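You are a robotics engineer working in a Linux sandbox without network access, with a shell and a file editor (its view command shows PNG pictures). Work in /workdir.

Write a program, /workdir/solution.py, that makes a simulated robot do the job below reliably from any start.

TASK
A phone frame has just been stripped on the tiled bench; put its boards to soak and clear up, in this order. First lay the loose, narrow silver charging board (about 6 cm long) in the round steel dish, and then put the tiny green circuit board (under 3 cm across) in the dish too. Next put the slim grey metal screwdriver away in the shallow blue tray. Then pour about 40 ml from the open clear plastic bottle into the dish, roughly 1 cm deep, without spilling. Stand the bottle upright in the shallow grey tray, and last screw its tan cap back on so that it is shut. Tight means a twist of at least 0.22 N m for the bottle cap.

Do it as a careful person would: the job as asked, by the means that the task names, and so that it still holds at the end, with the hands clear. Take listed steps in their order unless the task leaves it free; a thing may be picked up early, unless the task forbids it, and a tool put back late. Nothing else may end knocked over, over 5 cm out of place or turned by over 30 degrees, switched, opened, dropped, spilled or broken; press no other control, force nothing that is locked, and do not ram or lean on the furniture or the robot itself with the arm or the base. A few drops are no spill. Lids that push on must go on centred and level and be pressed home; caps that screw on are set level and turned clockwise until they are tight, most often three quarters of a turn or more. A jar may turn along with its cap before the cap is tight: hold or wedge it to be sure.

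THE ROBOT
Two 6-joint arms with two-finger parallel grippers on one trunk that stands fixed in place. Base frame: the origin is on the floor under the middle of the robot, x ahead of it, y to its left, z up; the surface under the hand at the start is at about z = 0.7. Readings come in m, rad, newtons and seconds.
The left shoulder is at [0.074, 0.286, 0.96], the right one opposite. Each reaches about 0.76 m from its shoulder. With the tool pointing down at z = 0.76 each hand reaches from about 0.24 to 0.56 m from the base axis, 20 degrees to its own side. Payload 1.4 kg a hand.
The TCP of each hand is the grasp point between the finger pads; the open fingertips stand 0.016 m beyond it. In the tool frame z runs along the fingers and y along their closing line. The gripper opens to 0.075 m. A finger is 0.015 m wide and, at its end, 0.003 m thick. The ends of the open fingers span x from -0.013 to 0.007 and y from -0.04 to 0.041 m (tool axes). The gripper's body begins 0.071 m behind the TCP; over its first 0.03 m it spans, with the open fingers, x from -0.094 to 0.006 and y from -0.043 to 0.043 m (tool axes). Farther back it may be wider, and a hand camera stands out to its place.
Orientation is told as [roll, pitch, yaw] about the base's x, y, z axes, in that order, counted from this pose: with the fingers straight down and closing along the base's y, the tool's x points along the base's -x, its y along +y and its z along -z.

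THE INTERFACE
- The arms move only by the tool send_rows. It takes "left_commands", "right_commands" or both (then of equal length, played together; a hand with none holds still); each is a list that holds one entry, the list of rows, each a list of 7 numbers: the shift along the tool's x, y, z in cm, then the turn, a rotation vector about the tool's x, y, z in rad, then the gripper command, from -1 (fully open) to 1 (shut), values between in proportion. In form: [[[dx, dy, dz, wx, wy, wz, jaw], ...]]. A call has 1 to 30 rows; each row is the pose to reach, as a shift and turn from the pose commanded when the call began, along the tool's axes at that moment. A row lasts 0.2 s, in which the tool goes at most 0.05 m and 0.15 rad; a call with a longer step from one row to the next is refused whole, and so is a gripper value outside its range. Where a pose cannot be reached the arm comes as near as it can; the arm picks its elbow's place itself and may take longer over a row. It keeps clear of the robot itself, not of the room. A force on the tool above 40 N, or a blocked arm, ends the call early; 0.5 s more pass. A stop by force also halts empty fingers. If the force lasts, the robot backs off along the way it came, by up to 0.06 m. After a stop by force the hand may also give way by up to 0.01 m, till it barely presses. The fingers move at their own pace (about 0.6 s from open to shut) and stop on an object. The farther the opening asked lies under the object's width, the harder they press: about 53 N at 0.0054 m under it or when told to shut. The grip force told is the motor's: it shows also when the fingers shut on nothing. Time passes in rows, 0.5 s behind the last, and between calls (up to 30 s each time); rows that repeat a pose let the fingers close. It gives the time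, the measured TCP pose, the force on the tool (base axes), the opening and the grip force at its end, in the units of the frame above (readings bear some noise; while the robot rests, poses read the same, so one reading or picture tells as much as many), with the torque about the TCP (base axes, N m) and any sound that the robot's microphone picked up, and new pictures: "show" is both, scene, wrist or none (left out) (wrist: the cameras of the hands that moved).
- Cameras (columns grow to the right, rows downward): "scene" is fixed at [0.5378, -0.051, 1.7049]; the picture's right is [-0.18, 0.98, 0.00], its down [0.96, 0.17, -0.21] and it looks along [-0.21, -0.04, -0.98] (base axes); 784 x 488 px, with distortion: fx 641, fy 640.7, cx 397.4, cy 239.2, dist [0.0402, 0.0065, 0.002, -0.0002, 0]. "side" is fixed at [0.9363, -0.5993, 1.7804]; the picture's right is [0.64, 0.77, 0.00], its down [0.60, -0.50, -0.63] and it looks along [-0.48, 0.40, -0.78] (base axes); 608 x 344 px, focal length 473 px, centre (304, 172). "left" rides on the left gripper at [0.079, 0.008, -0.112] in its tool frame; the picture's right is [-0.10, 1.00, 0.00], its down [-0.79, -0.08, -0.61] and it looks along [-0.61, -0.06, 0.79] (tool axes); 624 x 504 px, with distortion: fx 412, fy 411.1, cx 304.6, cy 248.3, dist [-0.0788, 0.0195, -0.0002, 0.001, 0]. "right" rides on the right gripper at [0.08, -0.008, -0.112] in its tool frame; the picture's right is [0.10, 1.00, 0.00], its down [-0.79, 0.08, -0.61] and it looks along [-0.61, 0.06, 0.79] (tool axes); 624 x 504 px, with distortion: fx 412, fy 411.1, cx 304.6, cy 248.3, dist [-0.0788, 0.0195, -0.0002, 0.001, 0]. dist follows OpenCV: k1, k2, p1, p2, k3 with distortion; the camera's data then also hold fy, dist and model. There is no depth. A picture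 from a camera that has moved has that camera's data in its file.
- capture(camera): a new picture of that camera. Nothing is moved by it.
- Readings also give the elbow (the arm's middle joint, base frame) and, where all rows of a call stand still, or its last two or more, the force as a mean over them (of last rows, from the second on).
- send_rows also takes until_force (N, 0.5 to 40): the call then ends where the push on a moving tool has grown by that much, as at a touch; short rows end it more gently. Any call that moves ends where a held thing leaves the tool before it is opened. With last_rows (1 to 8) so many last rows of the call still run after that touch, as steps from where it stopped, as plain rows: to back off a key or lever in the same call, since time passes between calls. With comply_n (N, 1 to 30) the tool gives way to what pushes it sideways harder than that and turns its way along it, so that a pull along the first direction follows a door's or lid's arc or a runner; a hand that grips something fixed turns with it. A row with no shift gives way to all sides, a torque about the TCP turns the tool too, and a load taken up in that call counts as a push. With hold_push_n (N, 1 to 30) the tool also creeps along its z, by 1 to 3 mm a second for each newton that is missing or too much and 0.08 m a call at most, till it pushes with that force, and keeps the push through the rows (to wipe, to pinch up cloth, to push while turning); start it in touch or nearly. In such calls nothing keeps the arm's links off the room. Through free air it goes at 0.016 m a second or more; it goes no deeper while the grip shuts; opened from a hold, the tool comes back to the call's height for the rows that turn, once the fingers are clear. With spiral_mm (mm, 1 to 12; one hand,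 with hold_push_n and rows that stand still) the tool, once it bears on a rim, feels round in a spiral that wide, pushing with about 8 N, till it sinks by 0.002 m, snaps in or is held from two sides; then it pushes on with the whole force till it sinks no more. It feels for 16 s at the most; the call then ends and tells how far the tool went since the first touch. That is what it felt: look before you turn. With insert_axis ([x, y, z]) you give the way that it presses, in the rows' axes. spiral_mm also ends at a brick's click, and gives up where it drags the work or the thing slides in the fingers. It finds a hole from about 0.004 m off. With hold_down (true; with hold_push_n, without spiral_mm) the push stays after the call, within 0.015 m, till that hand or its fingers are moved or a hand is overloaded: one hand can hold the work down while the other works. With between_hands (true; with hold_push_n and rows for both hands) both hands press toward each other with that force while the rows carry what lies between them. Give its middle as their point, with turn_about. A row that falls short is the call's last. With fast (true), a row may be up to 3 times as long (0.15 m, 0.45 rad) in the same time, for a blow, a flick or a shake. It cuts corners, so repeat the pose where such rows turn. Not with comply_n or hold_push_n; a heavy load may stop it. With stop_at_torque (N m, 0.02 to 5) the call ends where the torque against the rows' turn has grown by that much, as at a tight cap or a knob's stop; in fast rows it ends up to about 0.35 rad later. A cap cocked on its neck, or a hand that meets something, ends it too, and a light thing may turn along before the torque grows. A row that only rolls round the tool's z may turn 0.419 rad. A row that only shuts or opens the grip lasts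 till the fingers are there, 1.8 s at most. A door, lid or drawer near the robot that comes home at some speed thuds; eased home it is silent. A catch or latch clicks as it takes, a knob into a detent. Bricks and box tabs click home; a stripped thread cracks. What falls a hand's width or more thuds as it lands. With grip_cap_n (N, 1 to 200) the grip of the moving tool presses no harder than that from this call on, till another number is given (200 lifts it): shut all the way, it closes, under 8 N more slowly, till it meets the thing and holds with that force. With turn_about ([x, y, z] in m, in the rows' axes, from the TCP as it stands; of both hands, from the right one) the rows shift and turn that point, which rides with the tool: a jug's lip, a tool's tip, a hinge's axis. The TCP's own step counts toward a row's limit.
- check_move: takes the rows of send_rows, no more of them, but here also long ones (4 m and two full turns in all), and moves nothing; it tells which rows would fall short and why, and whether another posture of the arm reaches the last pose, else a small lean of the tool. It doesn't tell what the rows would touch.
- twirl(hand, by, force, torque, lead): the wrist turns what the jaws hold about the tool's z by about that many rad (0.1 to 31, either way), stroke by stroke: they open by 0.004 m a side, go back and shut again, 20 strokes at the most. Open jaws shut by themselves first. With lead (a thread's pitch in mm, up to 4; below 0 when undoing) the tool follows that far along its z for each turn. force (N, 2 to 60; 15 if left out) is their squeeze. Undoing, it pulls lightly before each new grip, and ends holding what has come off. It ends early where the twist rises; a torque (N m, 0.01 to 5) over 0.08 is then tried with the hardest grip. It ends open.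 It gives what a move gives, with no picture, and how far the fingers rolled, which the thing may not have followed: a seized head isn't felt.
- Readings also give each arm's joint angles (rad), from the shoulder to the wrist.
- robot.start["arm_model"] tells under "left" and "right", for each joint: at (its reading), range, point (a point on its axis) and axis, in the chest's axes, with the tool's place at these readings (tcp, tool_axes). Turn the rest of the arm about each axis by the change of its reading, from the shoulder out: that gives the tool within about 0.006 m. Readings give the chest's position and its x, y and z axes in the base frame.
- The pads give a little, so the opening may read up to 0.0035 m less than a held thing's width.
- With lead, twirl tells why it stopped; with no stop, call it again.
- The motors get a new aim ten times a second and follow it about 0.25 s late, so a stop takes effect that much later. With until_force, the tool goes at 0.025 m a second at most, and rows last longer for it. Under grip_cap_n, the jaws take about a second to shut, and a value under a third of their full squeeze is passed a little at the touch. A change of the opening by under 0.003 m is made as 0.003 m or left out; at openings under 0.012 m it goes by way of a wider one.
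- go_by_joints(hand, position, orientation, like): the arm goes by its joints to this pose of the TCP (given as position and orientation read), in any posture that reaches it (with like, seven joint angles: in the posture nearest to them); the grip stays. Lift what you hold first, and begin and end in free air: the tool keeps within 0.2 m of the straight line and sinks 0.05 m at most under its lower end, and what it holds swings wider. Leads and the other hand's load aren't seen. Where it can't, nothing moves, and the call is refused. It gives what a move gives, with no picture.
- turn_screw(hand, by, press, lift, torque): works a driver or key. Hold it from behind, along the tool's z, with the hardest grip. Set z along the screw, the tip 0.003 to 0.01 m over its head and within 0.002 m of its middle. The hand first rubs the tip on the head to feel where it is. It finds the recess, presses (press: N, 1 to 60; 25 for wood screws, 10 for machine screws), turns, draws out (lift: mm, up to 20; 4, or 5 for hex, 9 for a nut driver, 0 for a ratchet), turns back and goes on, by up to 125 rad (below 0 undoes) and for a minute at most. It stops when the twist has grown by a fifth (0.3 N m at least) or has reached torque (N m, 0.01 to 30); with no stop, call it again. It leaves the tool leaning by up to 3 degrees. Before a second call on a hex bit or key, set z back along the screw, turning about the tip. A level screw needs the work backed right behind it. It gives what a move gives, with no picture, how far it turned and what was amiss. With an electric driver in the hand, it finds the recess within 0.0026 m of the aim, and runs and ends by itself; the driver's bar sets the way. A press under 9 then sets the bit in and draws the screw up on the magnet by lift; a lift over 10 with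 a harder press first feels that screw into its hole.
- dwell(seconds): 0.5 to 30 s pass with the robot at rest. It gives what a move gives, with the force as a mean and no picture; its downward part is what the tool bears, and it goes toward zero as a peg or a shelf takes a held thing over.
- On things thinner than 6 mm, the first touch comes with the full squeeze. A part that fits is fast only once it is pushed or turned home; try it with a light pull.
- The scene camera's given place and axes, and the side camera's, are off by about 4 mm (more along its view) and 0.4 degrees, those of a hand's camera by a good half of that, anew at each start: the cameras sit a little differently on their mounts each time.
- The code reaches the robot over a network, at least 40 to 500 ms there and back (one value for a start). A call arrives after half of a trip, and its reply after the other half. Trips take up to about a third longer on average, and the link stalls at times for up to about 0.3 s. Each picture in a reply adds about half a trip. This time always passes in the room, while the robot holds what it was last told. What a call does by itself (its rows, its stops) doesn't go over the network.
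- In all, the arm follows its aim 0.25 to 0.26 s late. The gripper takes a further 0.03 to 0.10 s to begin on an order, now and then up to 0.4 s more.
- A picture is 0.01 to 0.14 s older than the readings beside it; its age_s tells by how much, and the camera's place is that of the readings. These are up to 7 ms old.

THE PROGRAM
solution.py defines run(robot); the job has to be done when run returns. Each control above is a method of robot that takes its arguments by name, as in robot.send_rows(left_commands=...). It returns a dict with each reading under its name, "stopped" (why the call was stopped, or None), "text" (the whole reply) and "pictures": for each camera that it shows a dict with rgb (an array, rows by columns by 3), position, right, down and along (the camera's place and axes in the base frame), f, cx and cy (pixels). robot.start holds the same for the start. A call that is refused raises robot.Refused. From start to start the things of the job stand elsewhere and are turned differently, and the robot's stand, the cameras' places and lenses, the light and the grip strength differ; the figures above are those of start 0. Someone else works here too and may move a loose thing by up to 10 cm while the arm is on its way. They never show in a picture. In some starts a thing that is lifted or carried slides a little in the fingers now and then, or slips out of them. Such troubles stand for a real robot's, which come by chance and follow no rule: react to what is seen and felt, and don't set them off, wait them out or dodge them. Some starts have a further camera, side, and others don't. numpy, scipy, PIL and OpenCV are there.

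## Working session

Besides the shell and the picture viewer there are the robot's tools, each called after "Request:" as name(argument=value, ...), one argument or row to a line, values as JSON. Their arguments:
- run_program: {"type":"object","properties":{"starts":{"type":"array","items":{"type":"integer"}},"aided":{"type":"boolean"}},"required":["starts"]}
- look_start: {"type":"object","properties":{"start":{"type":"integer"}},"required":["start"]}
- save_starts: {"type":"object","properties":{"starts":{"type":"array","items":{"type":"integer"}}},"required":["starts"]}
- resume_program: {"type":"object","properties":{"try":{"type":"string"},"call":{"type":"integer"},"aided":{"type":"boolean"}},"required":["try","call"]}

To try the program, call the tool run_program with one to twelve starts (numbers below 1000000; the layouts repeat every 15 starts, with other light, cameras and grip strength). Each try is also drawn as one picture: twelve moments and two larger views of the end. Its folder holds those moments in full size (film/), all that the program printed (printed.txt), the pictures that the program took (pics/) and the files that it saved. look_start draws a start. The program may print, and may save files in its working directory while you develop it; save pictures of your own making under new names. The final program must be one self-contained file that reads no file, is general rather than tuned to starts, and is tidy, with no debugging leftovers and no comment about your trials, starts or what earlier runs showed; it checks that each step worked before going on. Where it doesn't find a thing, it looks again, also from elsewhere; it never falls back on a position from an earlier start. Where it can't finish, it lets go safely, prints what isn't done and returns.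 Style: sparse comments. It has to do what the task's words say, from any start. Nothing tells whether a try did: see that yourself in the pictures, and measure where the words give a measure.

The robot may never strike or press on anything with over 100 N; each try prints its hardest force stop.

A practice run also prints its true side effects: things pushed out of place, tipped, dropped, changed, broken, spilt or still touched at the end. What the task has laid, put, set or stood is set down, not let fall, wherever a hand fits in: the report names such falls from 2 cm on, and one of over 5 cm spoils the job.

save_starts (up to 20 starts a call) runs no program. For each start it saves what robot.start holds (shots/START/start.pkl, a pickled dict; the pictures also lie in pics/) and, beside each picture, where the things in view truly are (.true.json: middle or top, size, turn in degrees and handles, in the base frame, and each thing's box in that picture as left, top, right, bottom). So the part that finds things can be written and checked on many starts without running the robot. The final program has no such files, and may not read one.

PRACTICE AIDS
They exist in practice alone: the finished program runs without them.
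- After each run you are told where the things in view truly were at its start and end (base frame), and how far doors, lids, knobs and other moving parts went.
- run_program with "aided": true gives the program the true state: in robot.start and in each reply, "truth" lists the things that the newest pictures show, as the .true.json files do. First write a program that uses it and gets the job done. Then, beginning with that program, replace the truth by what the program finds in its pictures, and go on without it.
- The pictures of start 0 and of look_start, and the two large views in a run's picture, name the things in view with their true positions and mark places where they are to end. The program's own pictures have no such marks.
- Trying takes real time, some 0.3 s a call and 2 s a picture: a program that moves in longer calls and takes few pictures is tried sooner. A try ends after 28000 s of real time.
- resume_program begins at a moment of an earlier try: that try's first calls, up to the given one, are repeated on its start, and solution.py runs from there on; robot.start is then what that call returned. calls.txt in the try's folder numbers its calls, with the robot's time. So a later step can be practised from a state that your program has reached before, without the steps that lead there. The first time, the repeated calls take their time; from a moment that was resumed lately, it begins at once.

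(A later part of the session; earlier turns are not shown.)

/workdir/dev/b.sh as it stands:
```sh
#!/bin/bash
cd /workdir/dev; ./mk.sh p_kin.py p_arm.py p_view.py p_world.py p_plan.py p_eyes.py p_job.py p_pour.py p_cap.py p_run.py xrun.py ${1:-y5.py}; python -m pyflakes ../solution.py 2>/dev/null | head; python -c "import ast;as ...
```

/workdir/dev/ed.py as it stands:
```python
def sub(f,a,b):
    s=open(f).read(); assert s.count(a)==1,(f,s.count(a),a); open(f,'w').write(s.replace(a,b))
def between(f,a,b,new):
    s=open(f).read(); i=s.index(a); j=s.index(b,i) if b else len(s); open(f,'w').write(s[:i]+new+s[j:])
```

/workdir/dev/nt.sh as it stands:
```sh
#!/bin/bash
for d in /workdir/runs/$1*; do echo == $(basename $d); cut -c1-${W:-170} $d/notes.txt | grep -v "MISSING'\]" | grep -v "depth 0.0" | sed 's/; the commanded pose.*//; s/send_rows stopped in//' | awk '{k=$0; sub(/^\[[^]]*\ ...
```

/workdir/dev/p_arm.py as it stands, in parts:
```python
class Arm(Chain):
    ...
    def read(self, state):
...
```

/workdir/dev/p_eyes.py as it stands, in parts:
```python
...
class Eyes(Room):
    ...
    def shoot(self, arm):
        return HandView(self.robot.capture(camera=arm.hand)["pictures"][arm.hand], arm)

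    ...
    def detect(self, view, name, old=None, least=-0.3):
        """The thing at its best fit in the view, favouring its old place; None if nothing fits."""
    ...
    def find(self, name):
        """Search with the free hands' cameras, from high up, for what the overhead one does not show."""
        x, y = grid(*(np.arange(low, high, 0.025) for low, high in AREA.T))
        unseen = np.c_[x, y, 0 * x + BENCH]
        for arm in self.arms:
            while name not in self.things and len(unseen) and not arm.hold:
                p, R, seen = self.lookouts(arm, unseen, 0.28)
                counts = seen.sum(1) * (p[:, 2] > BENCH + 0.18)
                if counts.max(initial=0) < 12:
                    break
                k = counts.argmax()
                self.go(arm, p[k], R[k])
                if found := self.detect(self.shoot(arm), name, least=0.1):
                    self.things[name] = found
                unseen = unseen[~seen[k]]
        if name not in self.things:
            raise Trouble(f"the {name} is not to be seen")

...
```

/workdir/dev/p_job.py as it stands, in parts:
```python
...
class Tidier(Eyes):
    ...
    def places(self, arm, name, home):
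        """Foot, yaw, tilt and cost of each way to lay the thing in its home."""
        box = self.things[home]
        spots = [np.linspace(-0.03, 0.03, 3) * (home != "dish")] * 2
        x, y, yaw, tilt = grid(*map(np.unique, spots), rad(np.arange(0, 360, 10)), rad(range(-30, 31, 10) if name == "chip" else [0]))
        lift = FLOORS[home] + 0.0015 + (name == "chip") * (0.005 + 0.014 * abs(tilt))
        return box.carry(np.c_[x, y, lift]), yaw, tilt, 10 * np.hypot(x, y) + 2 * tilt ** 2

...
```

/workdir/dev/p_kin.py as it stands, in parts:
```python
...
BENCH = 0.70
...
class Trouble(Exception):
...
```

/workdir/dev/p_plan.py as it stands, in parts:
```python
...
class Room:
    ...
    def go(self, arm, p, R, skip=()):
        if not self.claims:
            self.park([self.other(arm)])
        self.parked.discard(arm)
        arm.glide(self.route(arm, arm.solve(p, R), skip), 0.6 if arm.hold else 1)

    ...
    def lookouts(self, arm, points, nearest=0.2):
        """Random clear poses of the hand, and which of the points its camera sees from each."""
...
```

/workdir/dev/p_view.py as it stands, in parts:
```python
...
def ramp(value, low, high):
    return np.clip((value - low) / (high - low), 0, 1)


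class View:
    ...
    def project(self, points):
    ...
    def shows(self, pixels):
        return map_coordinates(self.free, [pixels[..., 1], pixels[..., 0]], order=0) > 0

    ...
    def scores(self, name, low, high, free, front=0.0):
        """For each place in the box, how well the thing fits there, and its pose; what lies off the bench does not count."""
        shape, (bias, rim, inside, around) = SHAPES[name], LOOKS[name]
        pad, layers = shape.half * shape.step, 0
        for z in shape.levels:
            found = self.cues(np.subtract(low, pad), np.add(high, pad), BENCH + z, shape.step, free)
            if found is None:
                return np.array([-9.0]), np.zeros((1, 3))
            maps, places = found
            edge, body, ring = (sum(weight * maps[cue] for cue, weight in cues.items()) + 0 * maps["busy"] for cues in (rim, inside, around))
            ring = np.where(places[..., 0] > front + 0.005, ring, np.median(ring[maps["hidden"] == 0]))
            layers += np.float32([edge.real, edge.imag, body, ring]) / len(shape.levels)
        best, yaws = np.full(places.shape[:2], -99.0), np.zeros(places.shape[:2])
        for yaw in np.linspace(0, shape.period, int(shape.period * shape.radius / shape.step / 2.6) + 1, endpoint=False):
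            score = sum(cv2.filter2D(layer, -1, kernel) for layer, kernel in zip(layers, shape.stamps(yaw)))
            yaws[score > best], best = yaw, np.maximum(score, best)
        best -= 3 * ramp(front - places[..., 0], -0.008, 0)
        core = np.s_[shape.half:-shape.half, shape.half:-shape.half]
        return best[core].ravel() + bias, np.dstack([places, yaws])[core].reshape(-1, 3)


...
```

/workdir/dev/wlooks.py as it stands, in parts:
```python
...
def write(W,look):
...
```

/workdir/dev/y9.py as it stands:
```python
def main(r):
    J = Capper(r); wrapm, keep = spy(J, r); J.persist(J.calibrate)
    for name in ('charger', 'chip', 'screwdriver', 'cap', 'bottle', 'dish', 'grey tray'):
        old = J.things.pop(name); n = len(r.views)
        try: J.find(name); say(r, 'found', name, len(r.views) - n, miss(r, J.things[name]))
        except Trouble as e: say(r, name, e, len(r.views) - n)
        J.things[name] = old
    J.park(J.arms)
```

View /tmp/a.png

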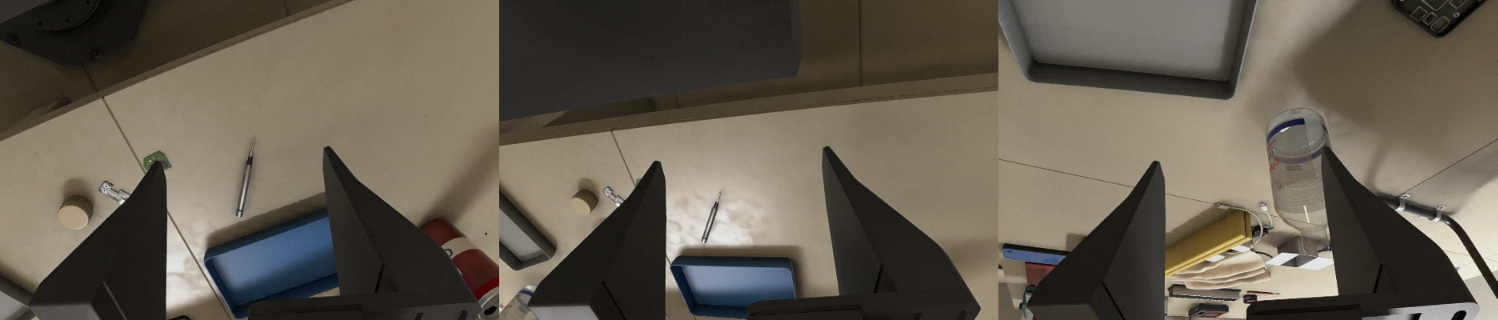

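```bash
cd /workdir/dev; export OMP_NUM_THREADS=1; python - <<'E'
from ed import *
sub('p_view.py','best -= 3 * ramp(front - places[..., 0], -0.008, 0)','best -= 9 * ramp(front - places[..., 0], -0.008, 0.016)')
s=open('p_eyes.py').read(); a=s.index('        unseen = np.c_[x, y'); b=s.index('        if name not in self.things:\n            raise Trouble(f"the {name} is not to be seen")')
s=s[:a]+'''        unseen = np.c_[x, y, 0 * x + BENCH][x > self.front]
        for arm in [arm for arm in self.arms for _ in range(8) if not arm.hold]:
            if name in self.things or not len(unseen):
                break
            p, R, seen = self.lookouts(arm, unseen, 0.28)
            counts = seen.sum(1) * (p[:, 2] > BENCH + 0.18)
            if counts.max(initial=0) > 8:
                self.go(arm, p[counts.argmax()], R[counts.argmax()])
                view = self.shoot(arm)
                if found := self.detect(view, name, least=0.1):
                    self.things[name] = found
                view.free = cv2.erode(view.free, np.ones((61, 61)))
                unseen = unseen[~(seen[counts.argmax()] & view.shows(view.project(unseen)))]
'''+s[b:]
open('p_eyes.py','w').write(s)
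sub('y9.py',"for name in ('charger', 'chip', 'screwdriver', 'cap', 'bottle', 'dish', 'grey tray'):\n        old = J.things.pop(name)","for name in ('charger', 'chip', 'screwdriver', 'bottle', 'chip', 'bottle'):\n        old = J.things.pop(name)")
E
./b.sh y9.py
```

```text
(no output)
```

Request:
run_program(
  starts=[263],
  aided=true,
)

```text
start 263: the program ran to its end; ended at 324 s after 116 calls; force stops 0; side effects: none; picture: runs/054_start263/film.png
truly, at the start (base frame, m): charging board middle [0.252, 0.194, 0.702], turned 3.0 degrees; dish top [0.49, 0.074, 0.704], turned 12.0 degrees; small circuit board middle [0.325, 0.334, 0.701], turned 169.0 degrees; steel alcohol dish middle [0.49, 0.074, 0.716], turned 12.0 degrees; grey precision screwdriver middle [0.388, 0.196, 0.704], turned 140.0 degrees; board tray top [0.52, 0.24, 0.702], turned -90.0 degrees; alcohol bottle middle [0.604, -0.235, 0.778], turned 60.0 degrees; scrap tray top [0.352, -0.109, 0.702], turned -23.0 degrees; grey scrap tray middle [0.352, -0.109, 0.712], turned -23.0 degrees; bottle cap middle [0.34, 0.04, 0.711], turned -90.0 degrees; blue board tray middle [0.52, 0.24, 0.712], turned -90.0 degrees; stripped phone frame middle [0.6, 0.0, 0.703], turned -90.0 degrees; foil tape strip middle [0.584, 0.038, 0.702], turned -90.0 degrees; foil tape tail middle [0.604, 0.038, 0.702], turned to -0.2 degrees (shut 0.0, open 100.0); foil tape tail middle [0.62, 0.038, 0.702], turned to 0.2 degrees (shut 0.0, open 100.0)
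truly, at the end (base frame, m): charging board middle [0.252, 0.194, 0.702], turned 3.0 degrees; dish top [0.49, 0.074, 0.704], turned 12.0 degrees; small circuit board middle [0.325, 0.334, 0.701], turned 169.0 degrees; steel alcohol dish middle [0.49, 0.074, 0.716], turned 12.0 degrees; grey precision screwdriver middle [0.388, 0.196, 0.704], turned 140.0 degrees; board tray top [0.52, 0.24, 0.702], turned -90.0 degrees; alcohol bottle middle [0.604, -0.235, 0.778], turned 60.0 degrees; scrap tray top [0.352, -0.109, 0.702], turned -23.0 degrees; empty red can middle [0.566, 0.454, 0.768], turned -132.0 degrees; grey scrap tray middle [0.352, -0.109, 0.712], turned -23.0 degrees; sponge middle [0.43, -0.708, 0.716]; blue board tray middle [0.52, 0.24, 0.712], turned -90.0 degrees
truly, parts that move: foil tape tail turns from 0 (shut) to 100 (open) degrees: -0.2 at the start, -0.2 to -0.2 on the way, -0.2 at the end; foil tape tail turns from 0 (shut) to 100 (open) degrees: 0.2 at the start, 0.2 to 0.2 on the way, 0.2 at the end; near board catch slides from 0 (shut) to 1 (open) mm: -0 at the start, -0 to -0 on the way, -0 at the end; foil tape tail turns from 0 (shut) to 100 (open) degrees: -0.2 at the start, -0.2 to -0.2 on the way, -0.2 at the end; far board catch slides from 0 (shut) to 1 (open) mm: -0 at the start, -0 to -0 on the way, -0 at the end
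```

```bash
cd /workdir/dev; ./nt.sh 054; ./b.sh
```

```text
== 054_start263
[38 109s] calib [ 0.4 -0.3  0.5  2.   2.9 -1.8] [-0.2 -0.7 -0.  -2.  -0.9  0.3] eye [-3.2  0.2  1.6] [ 0.3  1.5 -2. ] noise [0.8 0.9 1. ] 16 err [-1.4 -4.3] 
[47 133s] found charger 4 err [ 0.5 -8. ] -3.0
[51 145s] found chip 2 err [-2. -7.] 5.0
[53 149s] found screwdriver 1 err [ 11.5 -20.5] 176.0
[85 232s] bottle the bottle is not to be seen 15
[103 289s] found chip 8 err [-2. -7.] 5.0
[115 317s] found bottle 6 err [-4. -3.] 
```

Request:
run_program(
  starts=[241,245,278,240,243,246],
  aided=true,
)

```text
start 241: the program ran to its end; ended at 616 s after 252 calls; force stops 0; side effects: none; picture: runs/055_start241/film.png
truly, at the start (base frame, m): charging board middle [0.343, 0.184, 0.702], turned 65.0 degrees; dish top [0.42, 0.032, 0.704], turned -11.0 degrees; small circuit board middle [0.289, 0.127, 0.701], turned 68.0 degrees; steel alcohol dish middle [0.42, 0.032, 0.716], turned -11.0 degrees; grey precision screwdriver middle [0.245, 0.183, 0.704], turned -8.0 degrees; board tray top [0.47, 0.19, 0.702], turned -90.0 degrees; alcohol bottle middle [0.565, -0.203, 0.778], turned 98.0 degrees; scrap tray top [0.374, -0.211, 0.702], turned 143.0 degrees; grey scrap tray middle [0.374, -0.211, 0.712], turned 143.0 degrees; bottle cap middle [0.29, -0.01, 0.711], turned -90.0 degrees; blue board tray middle [0.47, 0.19, 0.712], turned -90.0 degrees; stripped phone frame middle [0.55, -0.05, 0.703], turned -90.0 degrees; foil tape strip middle [0.534, -0.012, 0.702], turned -90.0 degrees; empty red can middle [0.516, 0.404, 0.768], turned -132.0 degrees; foil tape tail middle [0.554, -0.012, 0.702], turned to -0.2 degrees (shut 0.0, open 100.0); foil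 tape tail middle [0.57, -0.012, 0.702], turned to 0.2 degrees (shut 0.0, open 100.0)
truly, at the end (base frame, m): charging board middle [0.42, 0.034, 0.706], turned 41.0 degrees; dish top [0.419, 0.032, 0.704], turned -10.0 degrees; small circuit board middle [0.417, 0.04, 0.708], turned 69.0 degrees; steel alcohol dish middle [0.419, 0.032, 0.716], turned -10.0 degrees; grey precision screwdriver middle [0.47, 0.189, 0.706], turned 70.0 degrees; board tray top [0.47, 0.19, 0.702], turned -90.0 degrees; alcohol bottle middle [0.36, -0.207, 0.78], turned 152.0 degrees; scrap tray top [0.374, -0.211, 0.702], turned 143.0 degrees; bottle cap middle [0.36, -0.207, 0.85], turned 39.0 degrees; empty red can middle [0.516, 0.404, 0.768], turned -132.0 degrees; grey scrap tray middle [0.374, -0.211, 0.712], turned 143.0 degrees; narrow charger lead tip middle [0.543, -0.493, 0.703], turned 179.0 degrees; blue board tray middle [0.47, 0.19, 0.712], turned -90.0 degrees; sponge middle [0.38, -0.758, 0.716]
truly, parts that move: foil tape tail turns from 0 (shut) to 100 (open) degrees: -0.2 at the start, -0.2 to -0.2 on the way, -0.2 at the end; foil tape tail turns from 0 (shut) to 100 (open) degrees: 0.2 at the start, 0.2 to 0.2 on the way, 0.2 at the end; near board catch slides from 0 (shut) to 1 (open) mm: -0 at the start, -0 to -0 on the way, -0 at the end; far board catch slides from 0 (shut) to 1 (open) mm: -0 at the start, -0 to -0 on the way, -0 at the end; foil tape tail turns from 0 (shut) to 100 (open) degrees: -0.2 at the start, -0.2 to -0.2 on the way, -0.2 at the end

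start 245: the program ran to its end; ended at 776 s after 285 calls; force stops 1, the hardest at 40 N; side effects: none; picture: runs/055_start245/film.png
truly, at the start (base frame, m): charging board middle [0.41, 0.084, 0.702], turned -163.0 degrees; dish top [0.435, -0.01, 0.704], turned 87.0 degrees; small circuit board middle [0.259, 0.103, 0.701], turned 40.0 degrees; steel alcohol dish middle [0.435, -0.01, 0.716], turned 87.0 degrees; grey precision screwdriver middle [0.362, 0.28, 0.704], turned -155.0 degrees; board tray top [0.52, 0.19, 0.702], turned -90.0 degrees; alcohol bottle middle [0.628, -0.363, 0.778], turned 97.0 degrees; scrap tray top [0.355, -0.263, 0.702], turned 58.0 degrees; grey scrap tray middle [0.355, -0.263, 0.712], turned 58.0 degrees; bottle cap middle [0.34, -0.01, 0.711], turned -90.0 degrees; blue board tray middle [0.52, 0.19, 0.712], turned -90.0 degrees; stripped phone frame middle [0.6, -0.05, 0.703], turned -90.0 degrees; foil tape strip middle [0.584, -0.012, 0.702], turned -90.0 degrees; foil tape tail middle [0.604, -0.012, 0.702], turned to -0.2 degrees (shut 0.0, open 100.0); narrow charger lead tip middle [0.593, -0.493, 0.703], turned 179.0 degrees; foil tape tail middle [0.62, -0.012, 0.702], turned to 0.2 degrees (shut 0.0, open 100.0)
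truly, at the end (base frame, m): charging board middle [0.435, -0.005, 0.706], turned 160.0 degrees; dish top [0.436, -0.01, 0.704], turned 87.0 degrees; small circuit board middle [0.439, 0.001, 0.708], turned 59.0 degrees; steel alcohol dish middle [0.436, -0.01, 0.716], turned 87.0 degrees; grey precision screwdriver middle [0.51, 0.167, 0.706], turned -111.0 degrees; board tray top [0.52, 0.19, 0.702], turned -90.0 degrees; alcohol bottle middle [0.348, -0.24, 0.78], turned 170.0 degrees; scrap tray top [0.355, -0.263, 0.702], turned 58.0 degrees; bottle cap middle [0.348, -0.24, 0.85], turned 3.0 degrees; grey scrap tray middle [0.355, -0.263, 0.712], turned 58.0 degrees; empty red can middle [0.566, 0.404, 0.768], turned -132.0 degrees
truly, parts that move: foil tape tail turns from 0 (shut) to 100 (open) degrees: -0.2 at the start, -0.2 to -0.2 on the way, -0.2 at the end; foil tape tail turns from 0 (shut) to 100 (open) degrees: 0.2 at the start, 0.2 to 0.2 on the way, 0.2 at the end; near board catch slides from 0 (shut) to 1 (open) mm: -0 at the start, -0 to -0 on the way, -0 at the end; far board catch slides from 0 (shut) to 1 (open) mm: -0 at the start, -0 to -0 on the way, -0 at the end; curved tweezers arm turns from 0 (shut) to 4 (open) degrees: -0 at the start, -0 to -0 on the way, -0 at the end; foil tape tail turns from 0 (shut) to 100 (open) degrees: -0.2 at the start, -0.2 to -0.2 on the way, -0.2 at the end
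Trying again: the right arm was stopped: stopped in row 2 (right hand): the force on the tool passed its limit at 40 N (the readings are from after the stop); the commanded pose is now the measured one.
Trying again: the chip is not between the fingers.

start 278: the program ran to its end; ended at 714 s after 289 calls; force stops 0; side effects: none; picture: runs/055_start278/film.png
truly, at the start (base frame, m): charging board middle [0.252, 0.194, 0.702], turned 3.0 degrees; dish top [0.49, 0.074, 0.704], turned 12.0 degrees; small circuit board middle [0.325, 0.334, 0.701], turned 169.0 degrees; steel alcohol dish middle [0.49, 0.074, 0.716], turned 12.0 degrees; grey precision screwdriver middle [0.388, 0.196, 0.704], turned 140.0 degrees; board tray top [0.52, 0.24, 0.702], turned -90.0 degrees; alcohol bottle middle [0.604, -0.235, 0.778], turned 60.0 degrees; scrap tray top [0.352, -0.109, 0.702], turned -23.0 degrees; grey scrap tray middle [0.352, -0.109, 0.712], turned -23.0 degrees; bottle cap middle [0.34, 0.04, 0.711], turned -90.0 degrees; blue board tray middle [0.52, 0.24, 0.712], turned -90.0 degrees; empty red can middle [0.566, 0.454, 0.768], turned -132.0 degrees; foil tape strip middle [0.584, 0.038, 0.702], turned -90.0 degrees; foil tape tail middle [0.604, 0.038, 0.702], turned to -0.2 degrees (shut 0.0, open 100.0); foil tape tail middle [0.62, 0.038, 0.702], turned to 0.2 degrees (shut 0.0, open 100.0); white backlight panel middle [0.667, 0.326, 0.713], turned -128.0 degrees
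truly, at the end (base frame, m): charging board middle [0.49, 0.074, 0.706], turned -19.0 degrees; dish top [0.492, 0.073, 0.704], turned 12.0 degrees; small circuit board middle [0.496, 0.083, 0.708], turned 78.0 degrees; steel alcohol dish middle [0.492, 0.073, 0.716], turned 12.0 degrees; grey precision screwdriver middle [0.52, 0.238, 0.706], turned 109.0 degrees; board tray top [0.52, 0.24, 0.702], turned -90.0 degrees; alcohol bottle middle [0.346, -0.116, 0.78], turned 113.0 degrees; scrap tray top [0.352, -0.109, 0.702], turned -23.0 degrees; bottle cap middle [0.346, -0.116, 0.85], turned 2.0 degrees; empty red can middle [0.566, 0.454, 0.768], turned -132.0 degrees; grey scrap tray middle [0.352, -0.109, 0.712], turned -23.0 degrees; blue board tray middle [0.52, 0.24, 0.712], turned -90.0 degrees; sponge middle [0.43, -0.708, 0.716]
truly, parts that move: foil tape tail turns from 0 (shut) to 100 (open) degrees: -0.2 at the start, -0.2 to -0.2 on the way, -0.2 at the end; foil tape tail turns from 0 (shut) to 100 (open) degrees: 0.2 at the start, 0.2 to 0.2 on the way, 0.2 at the end; near board catch slides from 0 (shut) to 1 (open) mm: -0 at the start, -0 to -0 on the way, -0 at the end; far board catch slides from 0 (shut) to 1 (open) mm: -0 at the start, -0 to -0 on the way, -0 at the end; foil tape tail turns from 0 (shut) to 100 (open) degrees: -0.2 at the start, -0.2 to -0.2 on the way, -0.2 at the end
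Trying again: the cap does not go over the neck.

start 240: the program ran to its end; ended at 688 s after 265 calls; force stops 0; side effects: none; picture: runs/055_start240/film.png
truly, at the start (base frame, m): charging board middle [0.334, 0.073, 0.702], turned 14.0 degrees; dish top [0.529, -0.134, 0.704], turned 172.0 degrees; small circuit board middle [0.327, 0.174, 0.701], turned -60.0 degrees; steel alcohol dish middle [0.529, -0.134, 0.716], turned 172.0 degrees; grey precision screwdriver middle [0.443, 0.214, 0.704], turned 33.0 degrees; board tray top [0.505, 0.061, 0.702], turned 6.0 degrees; alcohol bottle middle [0.611, -0.286, 0.778], turned 104.0 degrees; scrap tray top [0.363, -0.298, 0.702], turned -175.0 degrees; bottle cap middle [0.39, -0.06, 0.711], turned -90.0 degrees; grey scrap tray middle [0.363, -0.298, 0.712], turned -175.0 degrees; blue board tray middle [0.505, 0.061, 0.712], turned 6.0 degrees
truly, at the end (base frame, m): charging board middle [0.529, -0.135, 0.706], turned 20.0 degrees; dish top [0.528, -0.134, 0.704], turned 172.0 degrees; small circuit board middle [0.523, -0.128, 0.708], turned 117.0 degrees; steel alcohol dish middle [0.528, -0.134, 0.716], turned 172.0 degrees; grey precision screwdriver middle [0.501, 0.06, 0.706], turned 31.0 degrees; board tray top [0.505, 0.061, 0.702], turned 6.0 degrees; alcohol bottle middle [0.342, -0.291, 0.78], turned 151.0 degrees; scrap tray top [0.363, -0.298, 0.702], turned -175.0 degrees; bottle cap middle [0.342, -0.291, 0.85], turned 39.0 degrees; grey scrap tray middle [0.363, -0.298, 0.712], turned -175.0 degrees
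truly, parts that move: foil tape tail turns from 0 (shut) to 100 (open) degrees: -0.2 at the start, -0.2 to -0.2 on the way, -0.2 at the end; foil tape tail turns from 0 (shut) to 100 (open) degrees: 0.2 at the start, 0.2 to 0.2 on the way, 0.2 at the end; foil tape tail turns from 0 (shut) to 100 (open) degrees: -0.2 at the start, -0.2 to -0.2 on the way, -0.2 at the end; near board catch slides from 0 (shut) to 1 (open) mm: -0 at the start, -0 to -0 on the way, -0 at the end; far board catch slides from 0 (shut) to 1 (open) mm: -0 at the start, -0 to -0 on the way, -0 at the end

start 243: the program ran to its end; ended at 641 s after 263 calls; force stops 0; side effects: none; picture: runs/055_start243/film.png
truly, at the start (base frame, m): charging board middle [0.374, 0.064, 0.702], turned -70.0 degrees; dish top [0.479, 0.01, 0.704], turned -144.0 degrees; small circuit board middle [0.272, 0.097, 0.701], turned 152.0 degrees; steel alcohol dish middle [0.479, 0.01, 0.716], turned -144.0 degrees; grey precision screwdriver middle [0.275, 0.33, 0.704], turned -80.0 degrees; board tray top [0.52, 0.19, 0.702], turned -90.0 degrees; alcohol bottle middle [0.591, -0.24, 0.778], turned 148.0 degrees; scrap tray top [0.34, -0.18, 0.702], turned 108.0 degrees; grey scrap tray middle [0.34, -0.18, 0.712], turned 108.0 degrees; bottle cap middle [0.34, -0.01, 0.711], turned -90.0 degrees; blue board tray middle [0.52, 0.19, 0.712], turned -90.0 degrees; foil tape strip middle [0.584, -0.012, 0.702], turned -90.0 degrees; stripped phone frame middle [0.6, -0.05, 0.703], turned -90.0 degrees; foil tape tail middle [0.604, -0.012, 0.702], turned to -0.2 degrees (shut 0.0, open 100.0); foil tape tail middle [0.62, -0.012, 0.702], turned to 0.2 degrees (shut 0.0,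 open 100.0); empty red can middle [0.566, 0.404, 0.768], turned -132.0 degrees
truly, at the end (base frame, m): charging board middle [0.475, 0.008, 0.706], turned -31.0 degrees; dish top [0.48, 0.009, 0.704], turned -144.0 degrees; small circuit board middle [0.475, 0.014, 0.708], turned 53.0 degrees; steel alcohol dish middle [0.48, 0.009, 0.716], turned -144.0 degrees; grey precision screwdriver middle [0.519, 0.193, 0.706], turned -110.0 degrees; board tray top [0.522, 0.19, 0.702], turned -90.0 degrees; alcohol bottle middle [0.329, -0.181, 0.78], turned -162.0 degrees; scrap tray top [0.34, -0.18, 0.702], turned 108.0 degrees; bottle cap middle [0.329, -0.181, 0.85], turned 16.0 degrees; grey scrap tray middle [0.34, -0.18, 0.712], turned 108.0 degrees; empty red can middle [0.566, 0.404, 0.768], turned -132.0 degrees
truly, parts that move: foil tape tail turns from 0 (shut) to 100 (open) degrees: -0.2 at the start, -0.2 to -0.2 on the way, -0.2 at the end; foil tape tail turns from 0 (shut) to 100 (open) degrees: 0.2 at the start, 0.2 to 0.2 on the way, 0.2 at the end; near board catch slides from 0 (shut) to 1 (open) mm: -0 at the start, -0 to -0 on the way, -0 at the end; curved tweezers arm turns from 0 (shut) to 4 (open) degrees: -0 at the start, -0 to -0 on the way, -0 at the end; far board catch slides from 0 (shut) to 1 (open) mm: -0 at the start, -0 to -0 on the way, -0 at the end; foil tape tail turns from 0 (shut) to 100 (open) degrees: -0.2 at the start, -0.2 to -0.2 on the way, -0.2 at the end

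start 246: the program ran to its end; ended at 679 s after 269 calls; force stops 0; side effects: none; picture: runs/055_start246/film.png
truly, at the start (base frame, m): charging board middle [0.335, 0.094, 0.702], turned 16.0 degrees; dish top [0.518, -0.009, 0.704], turned -79.0 degrees; small circuit board middle [0.369, 0.186, 0.701], turned 161.0 degrees; steel alcohol dish middle [0.518, -0.009, 0.716], turned -79.0 degrees; grey precision screwdriver middle [0.342, 0.378, 0.704], turned 119.0 degrees; board tray top [0.57, 0.24, 0.702], turned -90.0 degrees; alcohol bottle middle [0.67, -0.278, 0.778], turned -24.0 degrees; scrap tray top [0.429, -0.212, 0.702], turned -58.0 degrees; bottle cap middle [0.39, 0.04, 0.711], turned -90.0 degrees; grey scrap tray middle [0.429, -0.212, 0.712], turned -58.0 degrees; blue board tray middle [0.57, 0.24, 0.712], turned -90.0 degrees
truly, at the end (base frame, m): charging board middle [0.517, -0.007, 0.706], turned 50.0 degrees; dish top [0.516, -0.008, 0.704], turned -78.0 degrees; small circuit board middle [0.515, -0.005, 0.708], turned 41.0 degrees; steel alcohol dish middle [0.516, -0.008, 0.716], turned -78.0 degrees; grey precision screwdriver middle [0.576, 0.238, 0.706], turned 71.0 degrees; board tray top [0.57, 0.24, 0.702], turned -90.0 degrees; alcohol bottle middle [0.427, -0.209, 0.78], turned 17.0 degrees; scrap tray top [0.429, -0.212, 0.702], turned -58.0 degrees; bottle cap middle [0.427, -0.209, 0.85], turned -20.0 degrees; grey scrap tray middle [0.429, -0.212, 0.712], turned -58.0 degrees; empty red can middle [0.616, 0.454, 0.768], turned -132.0 degrees
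truly, parts that move: foil tape tail turns from 0 (shut) to 100 (open) degrees: -0.2 at the start, -0.2 to -0.2 on the way, -0.2 at the end; foil tape tail turns from 0 (shut) to 100 (open) degrees: 0.2 at the start, 0.2 to 0.2 on the way, 0.2 at the end; far board catch slides from 0 (shut) to 1 (open) mm: -0 at the start, -0 to -0 on the way, -0 at the end; near board catch slides from 0 (shut) to 1 (open) mm: -0 at the start, -0 to -0 on the way, -0 at the end; foil tape tail turns from 0 (shut) to 100 (open) degrees: -0.2 at the start, -0.2 to -0.2 on the way, -0.2 at the end
Trying again: the chip is not between the fingers.
```

```bash
cd /workdir/dev; X="look|held|lies|across|picked|bottle err|stood|calib|check_move|twist|torque grew|survey" W=120 ./nt.sh 055
```

```text
== 055_start240
[162 467s] depth 0.7 tilt 98.0 ml 3
[167 483s] depth 3.3 tilt 100.3 ml 16
[169 486s] depth 3.1 tilt 100.3 ml 15
[174 502s] depth 6.6 tilt 103.0 ml 31
[176 504s] depth 6.6 tilt 103.0 ml 31
[181 520s] depth 8.1 tilt 104.4 ml 38
[183 522s] depth 8.1 tilt 104.4 ml 38
[219 600s] seated cap-bottle [0.0, -1.0, 73.0] yaw b 152.0 c-b 157.0 tilts 0 0 [ 0.4  0.  16. ]
[262 675s] tight True cap-bottle [0.0, 0.0, 70.0] yaw b 151.0 c-b 248.0 tilts 0 0
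== 055_start241
[159 424s] depth 4.5 tilt 106.8 ml 21
[161 426s] depth 4.5 tilt 106.8 ml 21
[166 442s] depth 7.8 tilt 111.4 ml 37
[168 444s] depth 7.6 tilt 111.4 ml 36
[173 460s] depth 8.2 tilt 112.9 ml 39
[209 536s] seated cap-bottle [0.0, -1.0, 73.0] yaw b 146.0 c-b 157.0 tilts 1 1 [ 0.3  0.  14.9]
[250 605s] tight True cap-bottle [0.0, 0.0, 70.0] yaw b 152.0 c-b 247.0 tilts 0 0
== 055_start243
[156 424s] depth 4.5 tilt 103.0 ml 21
[158 426s] depth 4.5 tilt 103.0 ml 21
[163 442s] depth 6.8 tilt 106.0 ml 32
[165 444s] depth 6.6 tilt 106.0 ml 31
[170 460s] depth 8.0 tilt 108.0 ml 38
[172 462s] depth 7.9 tilt 108.0 ml 37
[177 477s] depth 8.4 tilt 108.9 ml 40
[213 553s] seated cap-bottle [0.0, -1.0, 76.0] yaw b -152.0 c-b 87.0 tilts 1 0 [-0.3  0.  14.5]
[261 632s] tight True cap-bottle [0.0, 0.0, 70.0] yaw b -162.0 c-b 178.0 tilts 0 0
== 055_start245
[68 210s]  row 2 (right hand): the force on the tool passed its limit at 40 N (the readings are from
[68 210s] >>> Trying again: the right arm was stopped: stopped in row 2 (right hand): the force on the tool passed its l
[79 244s] >>> Trying again: the chip is not between the fingers.
[92 286s] dragged ('chip', 'dish')
[192 574s] depth 2.2 tilt 106.8 ml 10
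[194 577s] depth 2.2 tilt 106.8 ml 10
[199 593s] depth 8.0 tilt 112.7 ml 38
[201 596s] depth 8.2 tilt 112.7 ml 38
[239 683s] seated cap-bottle [-1.0, 1.0, 76.0] yaw b 161.0 c-b 102.0 tilts 1 0 [ 1.9  0.  14.2]
[283 764s] tight True cap-bottle [0.0, 0.0, 70.0] yaw b 170.0 c-b 193.0 tilts 0 0
== 055_start246
[67 197s] >>> Trying again: the chip is not between the fingers.
[161 451s] depth 2.1 tilt 100.3 ml 10
[163 453s] depth 2.1 tilt 100.3 ml 10
[168 469s] depth 5.2 tilt 103.0 ml 25
[170 471s] depth 5.1 tilt 103.0 ml 24
[175 486s] depth 7.1 tilt 105.6 ml 33
[177 488s] depth 7.3 tilt 105.6 ml 34
[182 504s] depth 7.8 tilt 106.8 ml 37
[187 519s] depth 8.4 tilt 107.6 ml 39
[223 595s] seated cap-bottle [0.0, -1.0, 75.0] yaw b 29.0 c-b 233.0 tilts 1 0 [ 0.2  0.  14.5]
[267 668s] tight True cap-bottle [0.0, 0.0, 70.0] yaw b 17.0 c-b 323.0 tilts 0 0
== 055_start278
[49 143s] dragged ('charger', 'dish')
[59 177s] dragged ('charger', 'dish')
[172 479s] depth 1.3 tilt 103.0 ml 6
[174 481s] depth 4.3 tilt 103.0 ml 20
[176 484s] depth 4.0 tilt 103.0 ml 19
[181 499s] depth 7.7 tilt 106.4 ml 36
[183 501s] depth 7.8 tilt 106.4 ml 37
[188 516s] depth 8.0 tilt 107.1 ml 38
[225 600s] >>> Trying again: the cap does not go over the neck.
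[240 628s] seated cap-bottle [-1.0, -2.0, 73.0] yaw b 129.0 c-b 159.0 tilts 1 1 [-1.  0. 15.]
[287 705s] tight True cap-bottle [0.0, 0.0, 70.0] yaw b 113.0 c-b 249.0 tilts 0 0
```

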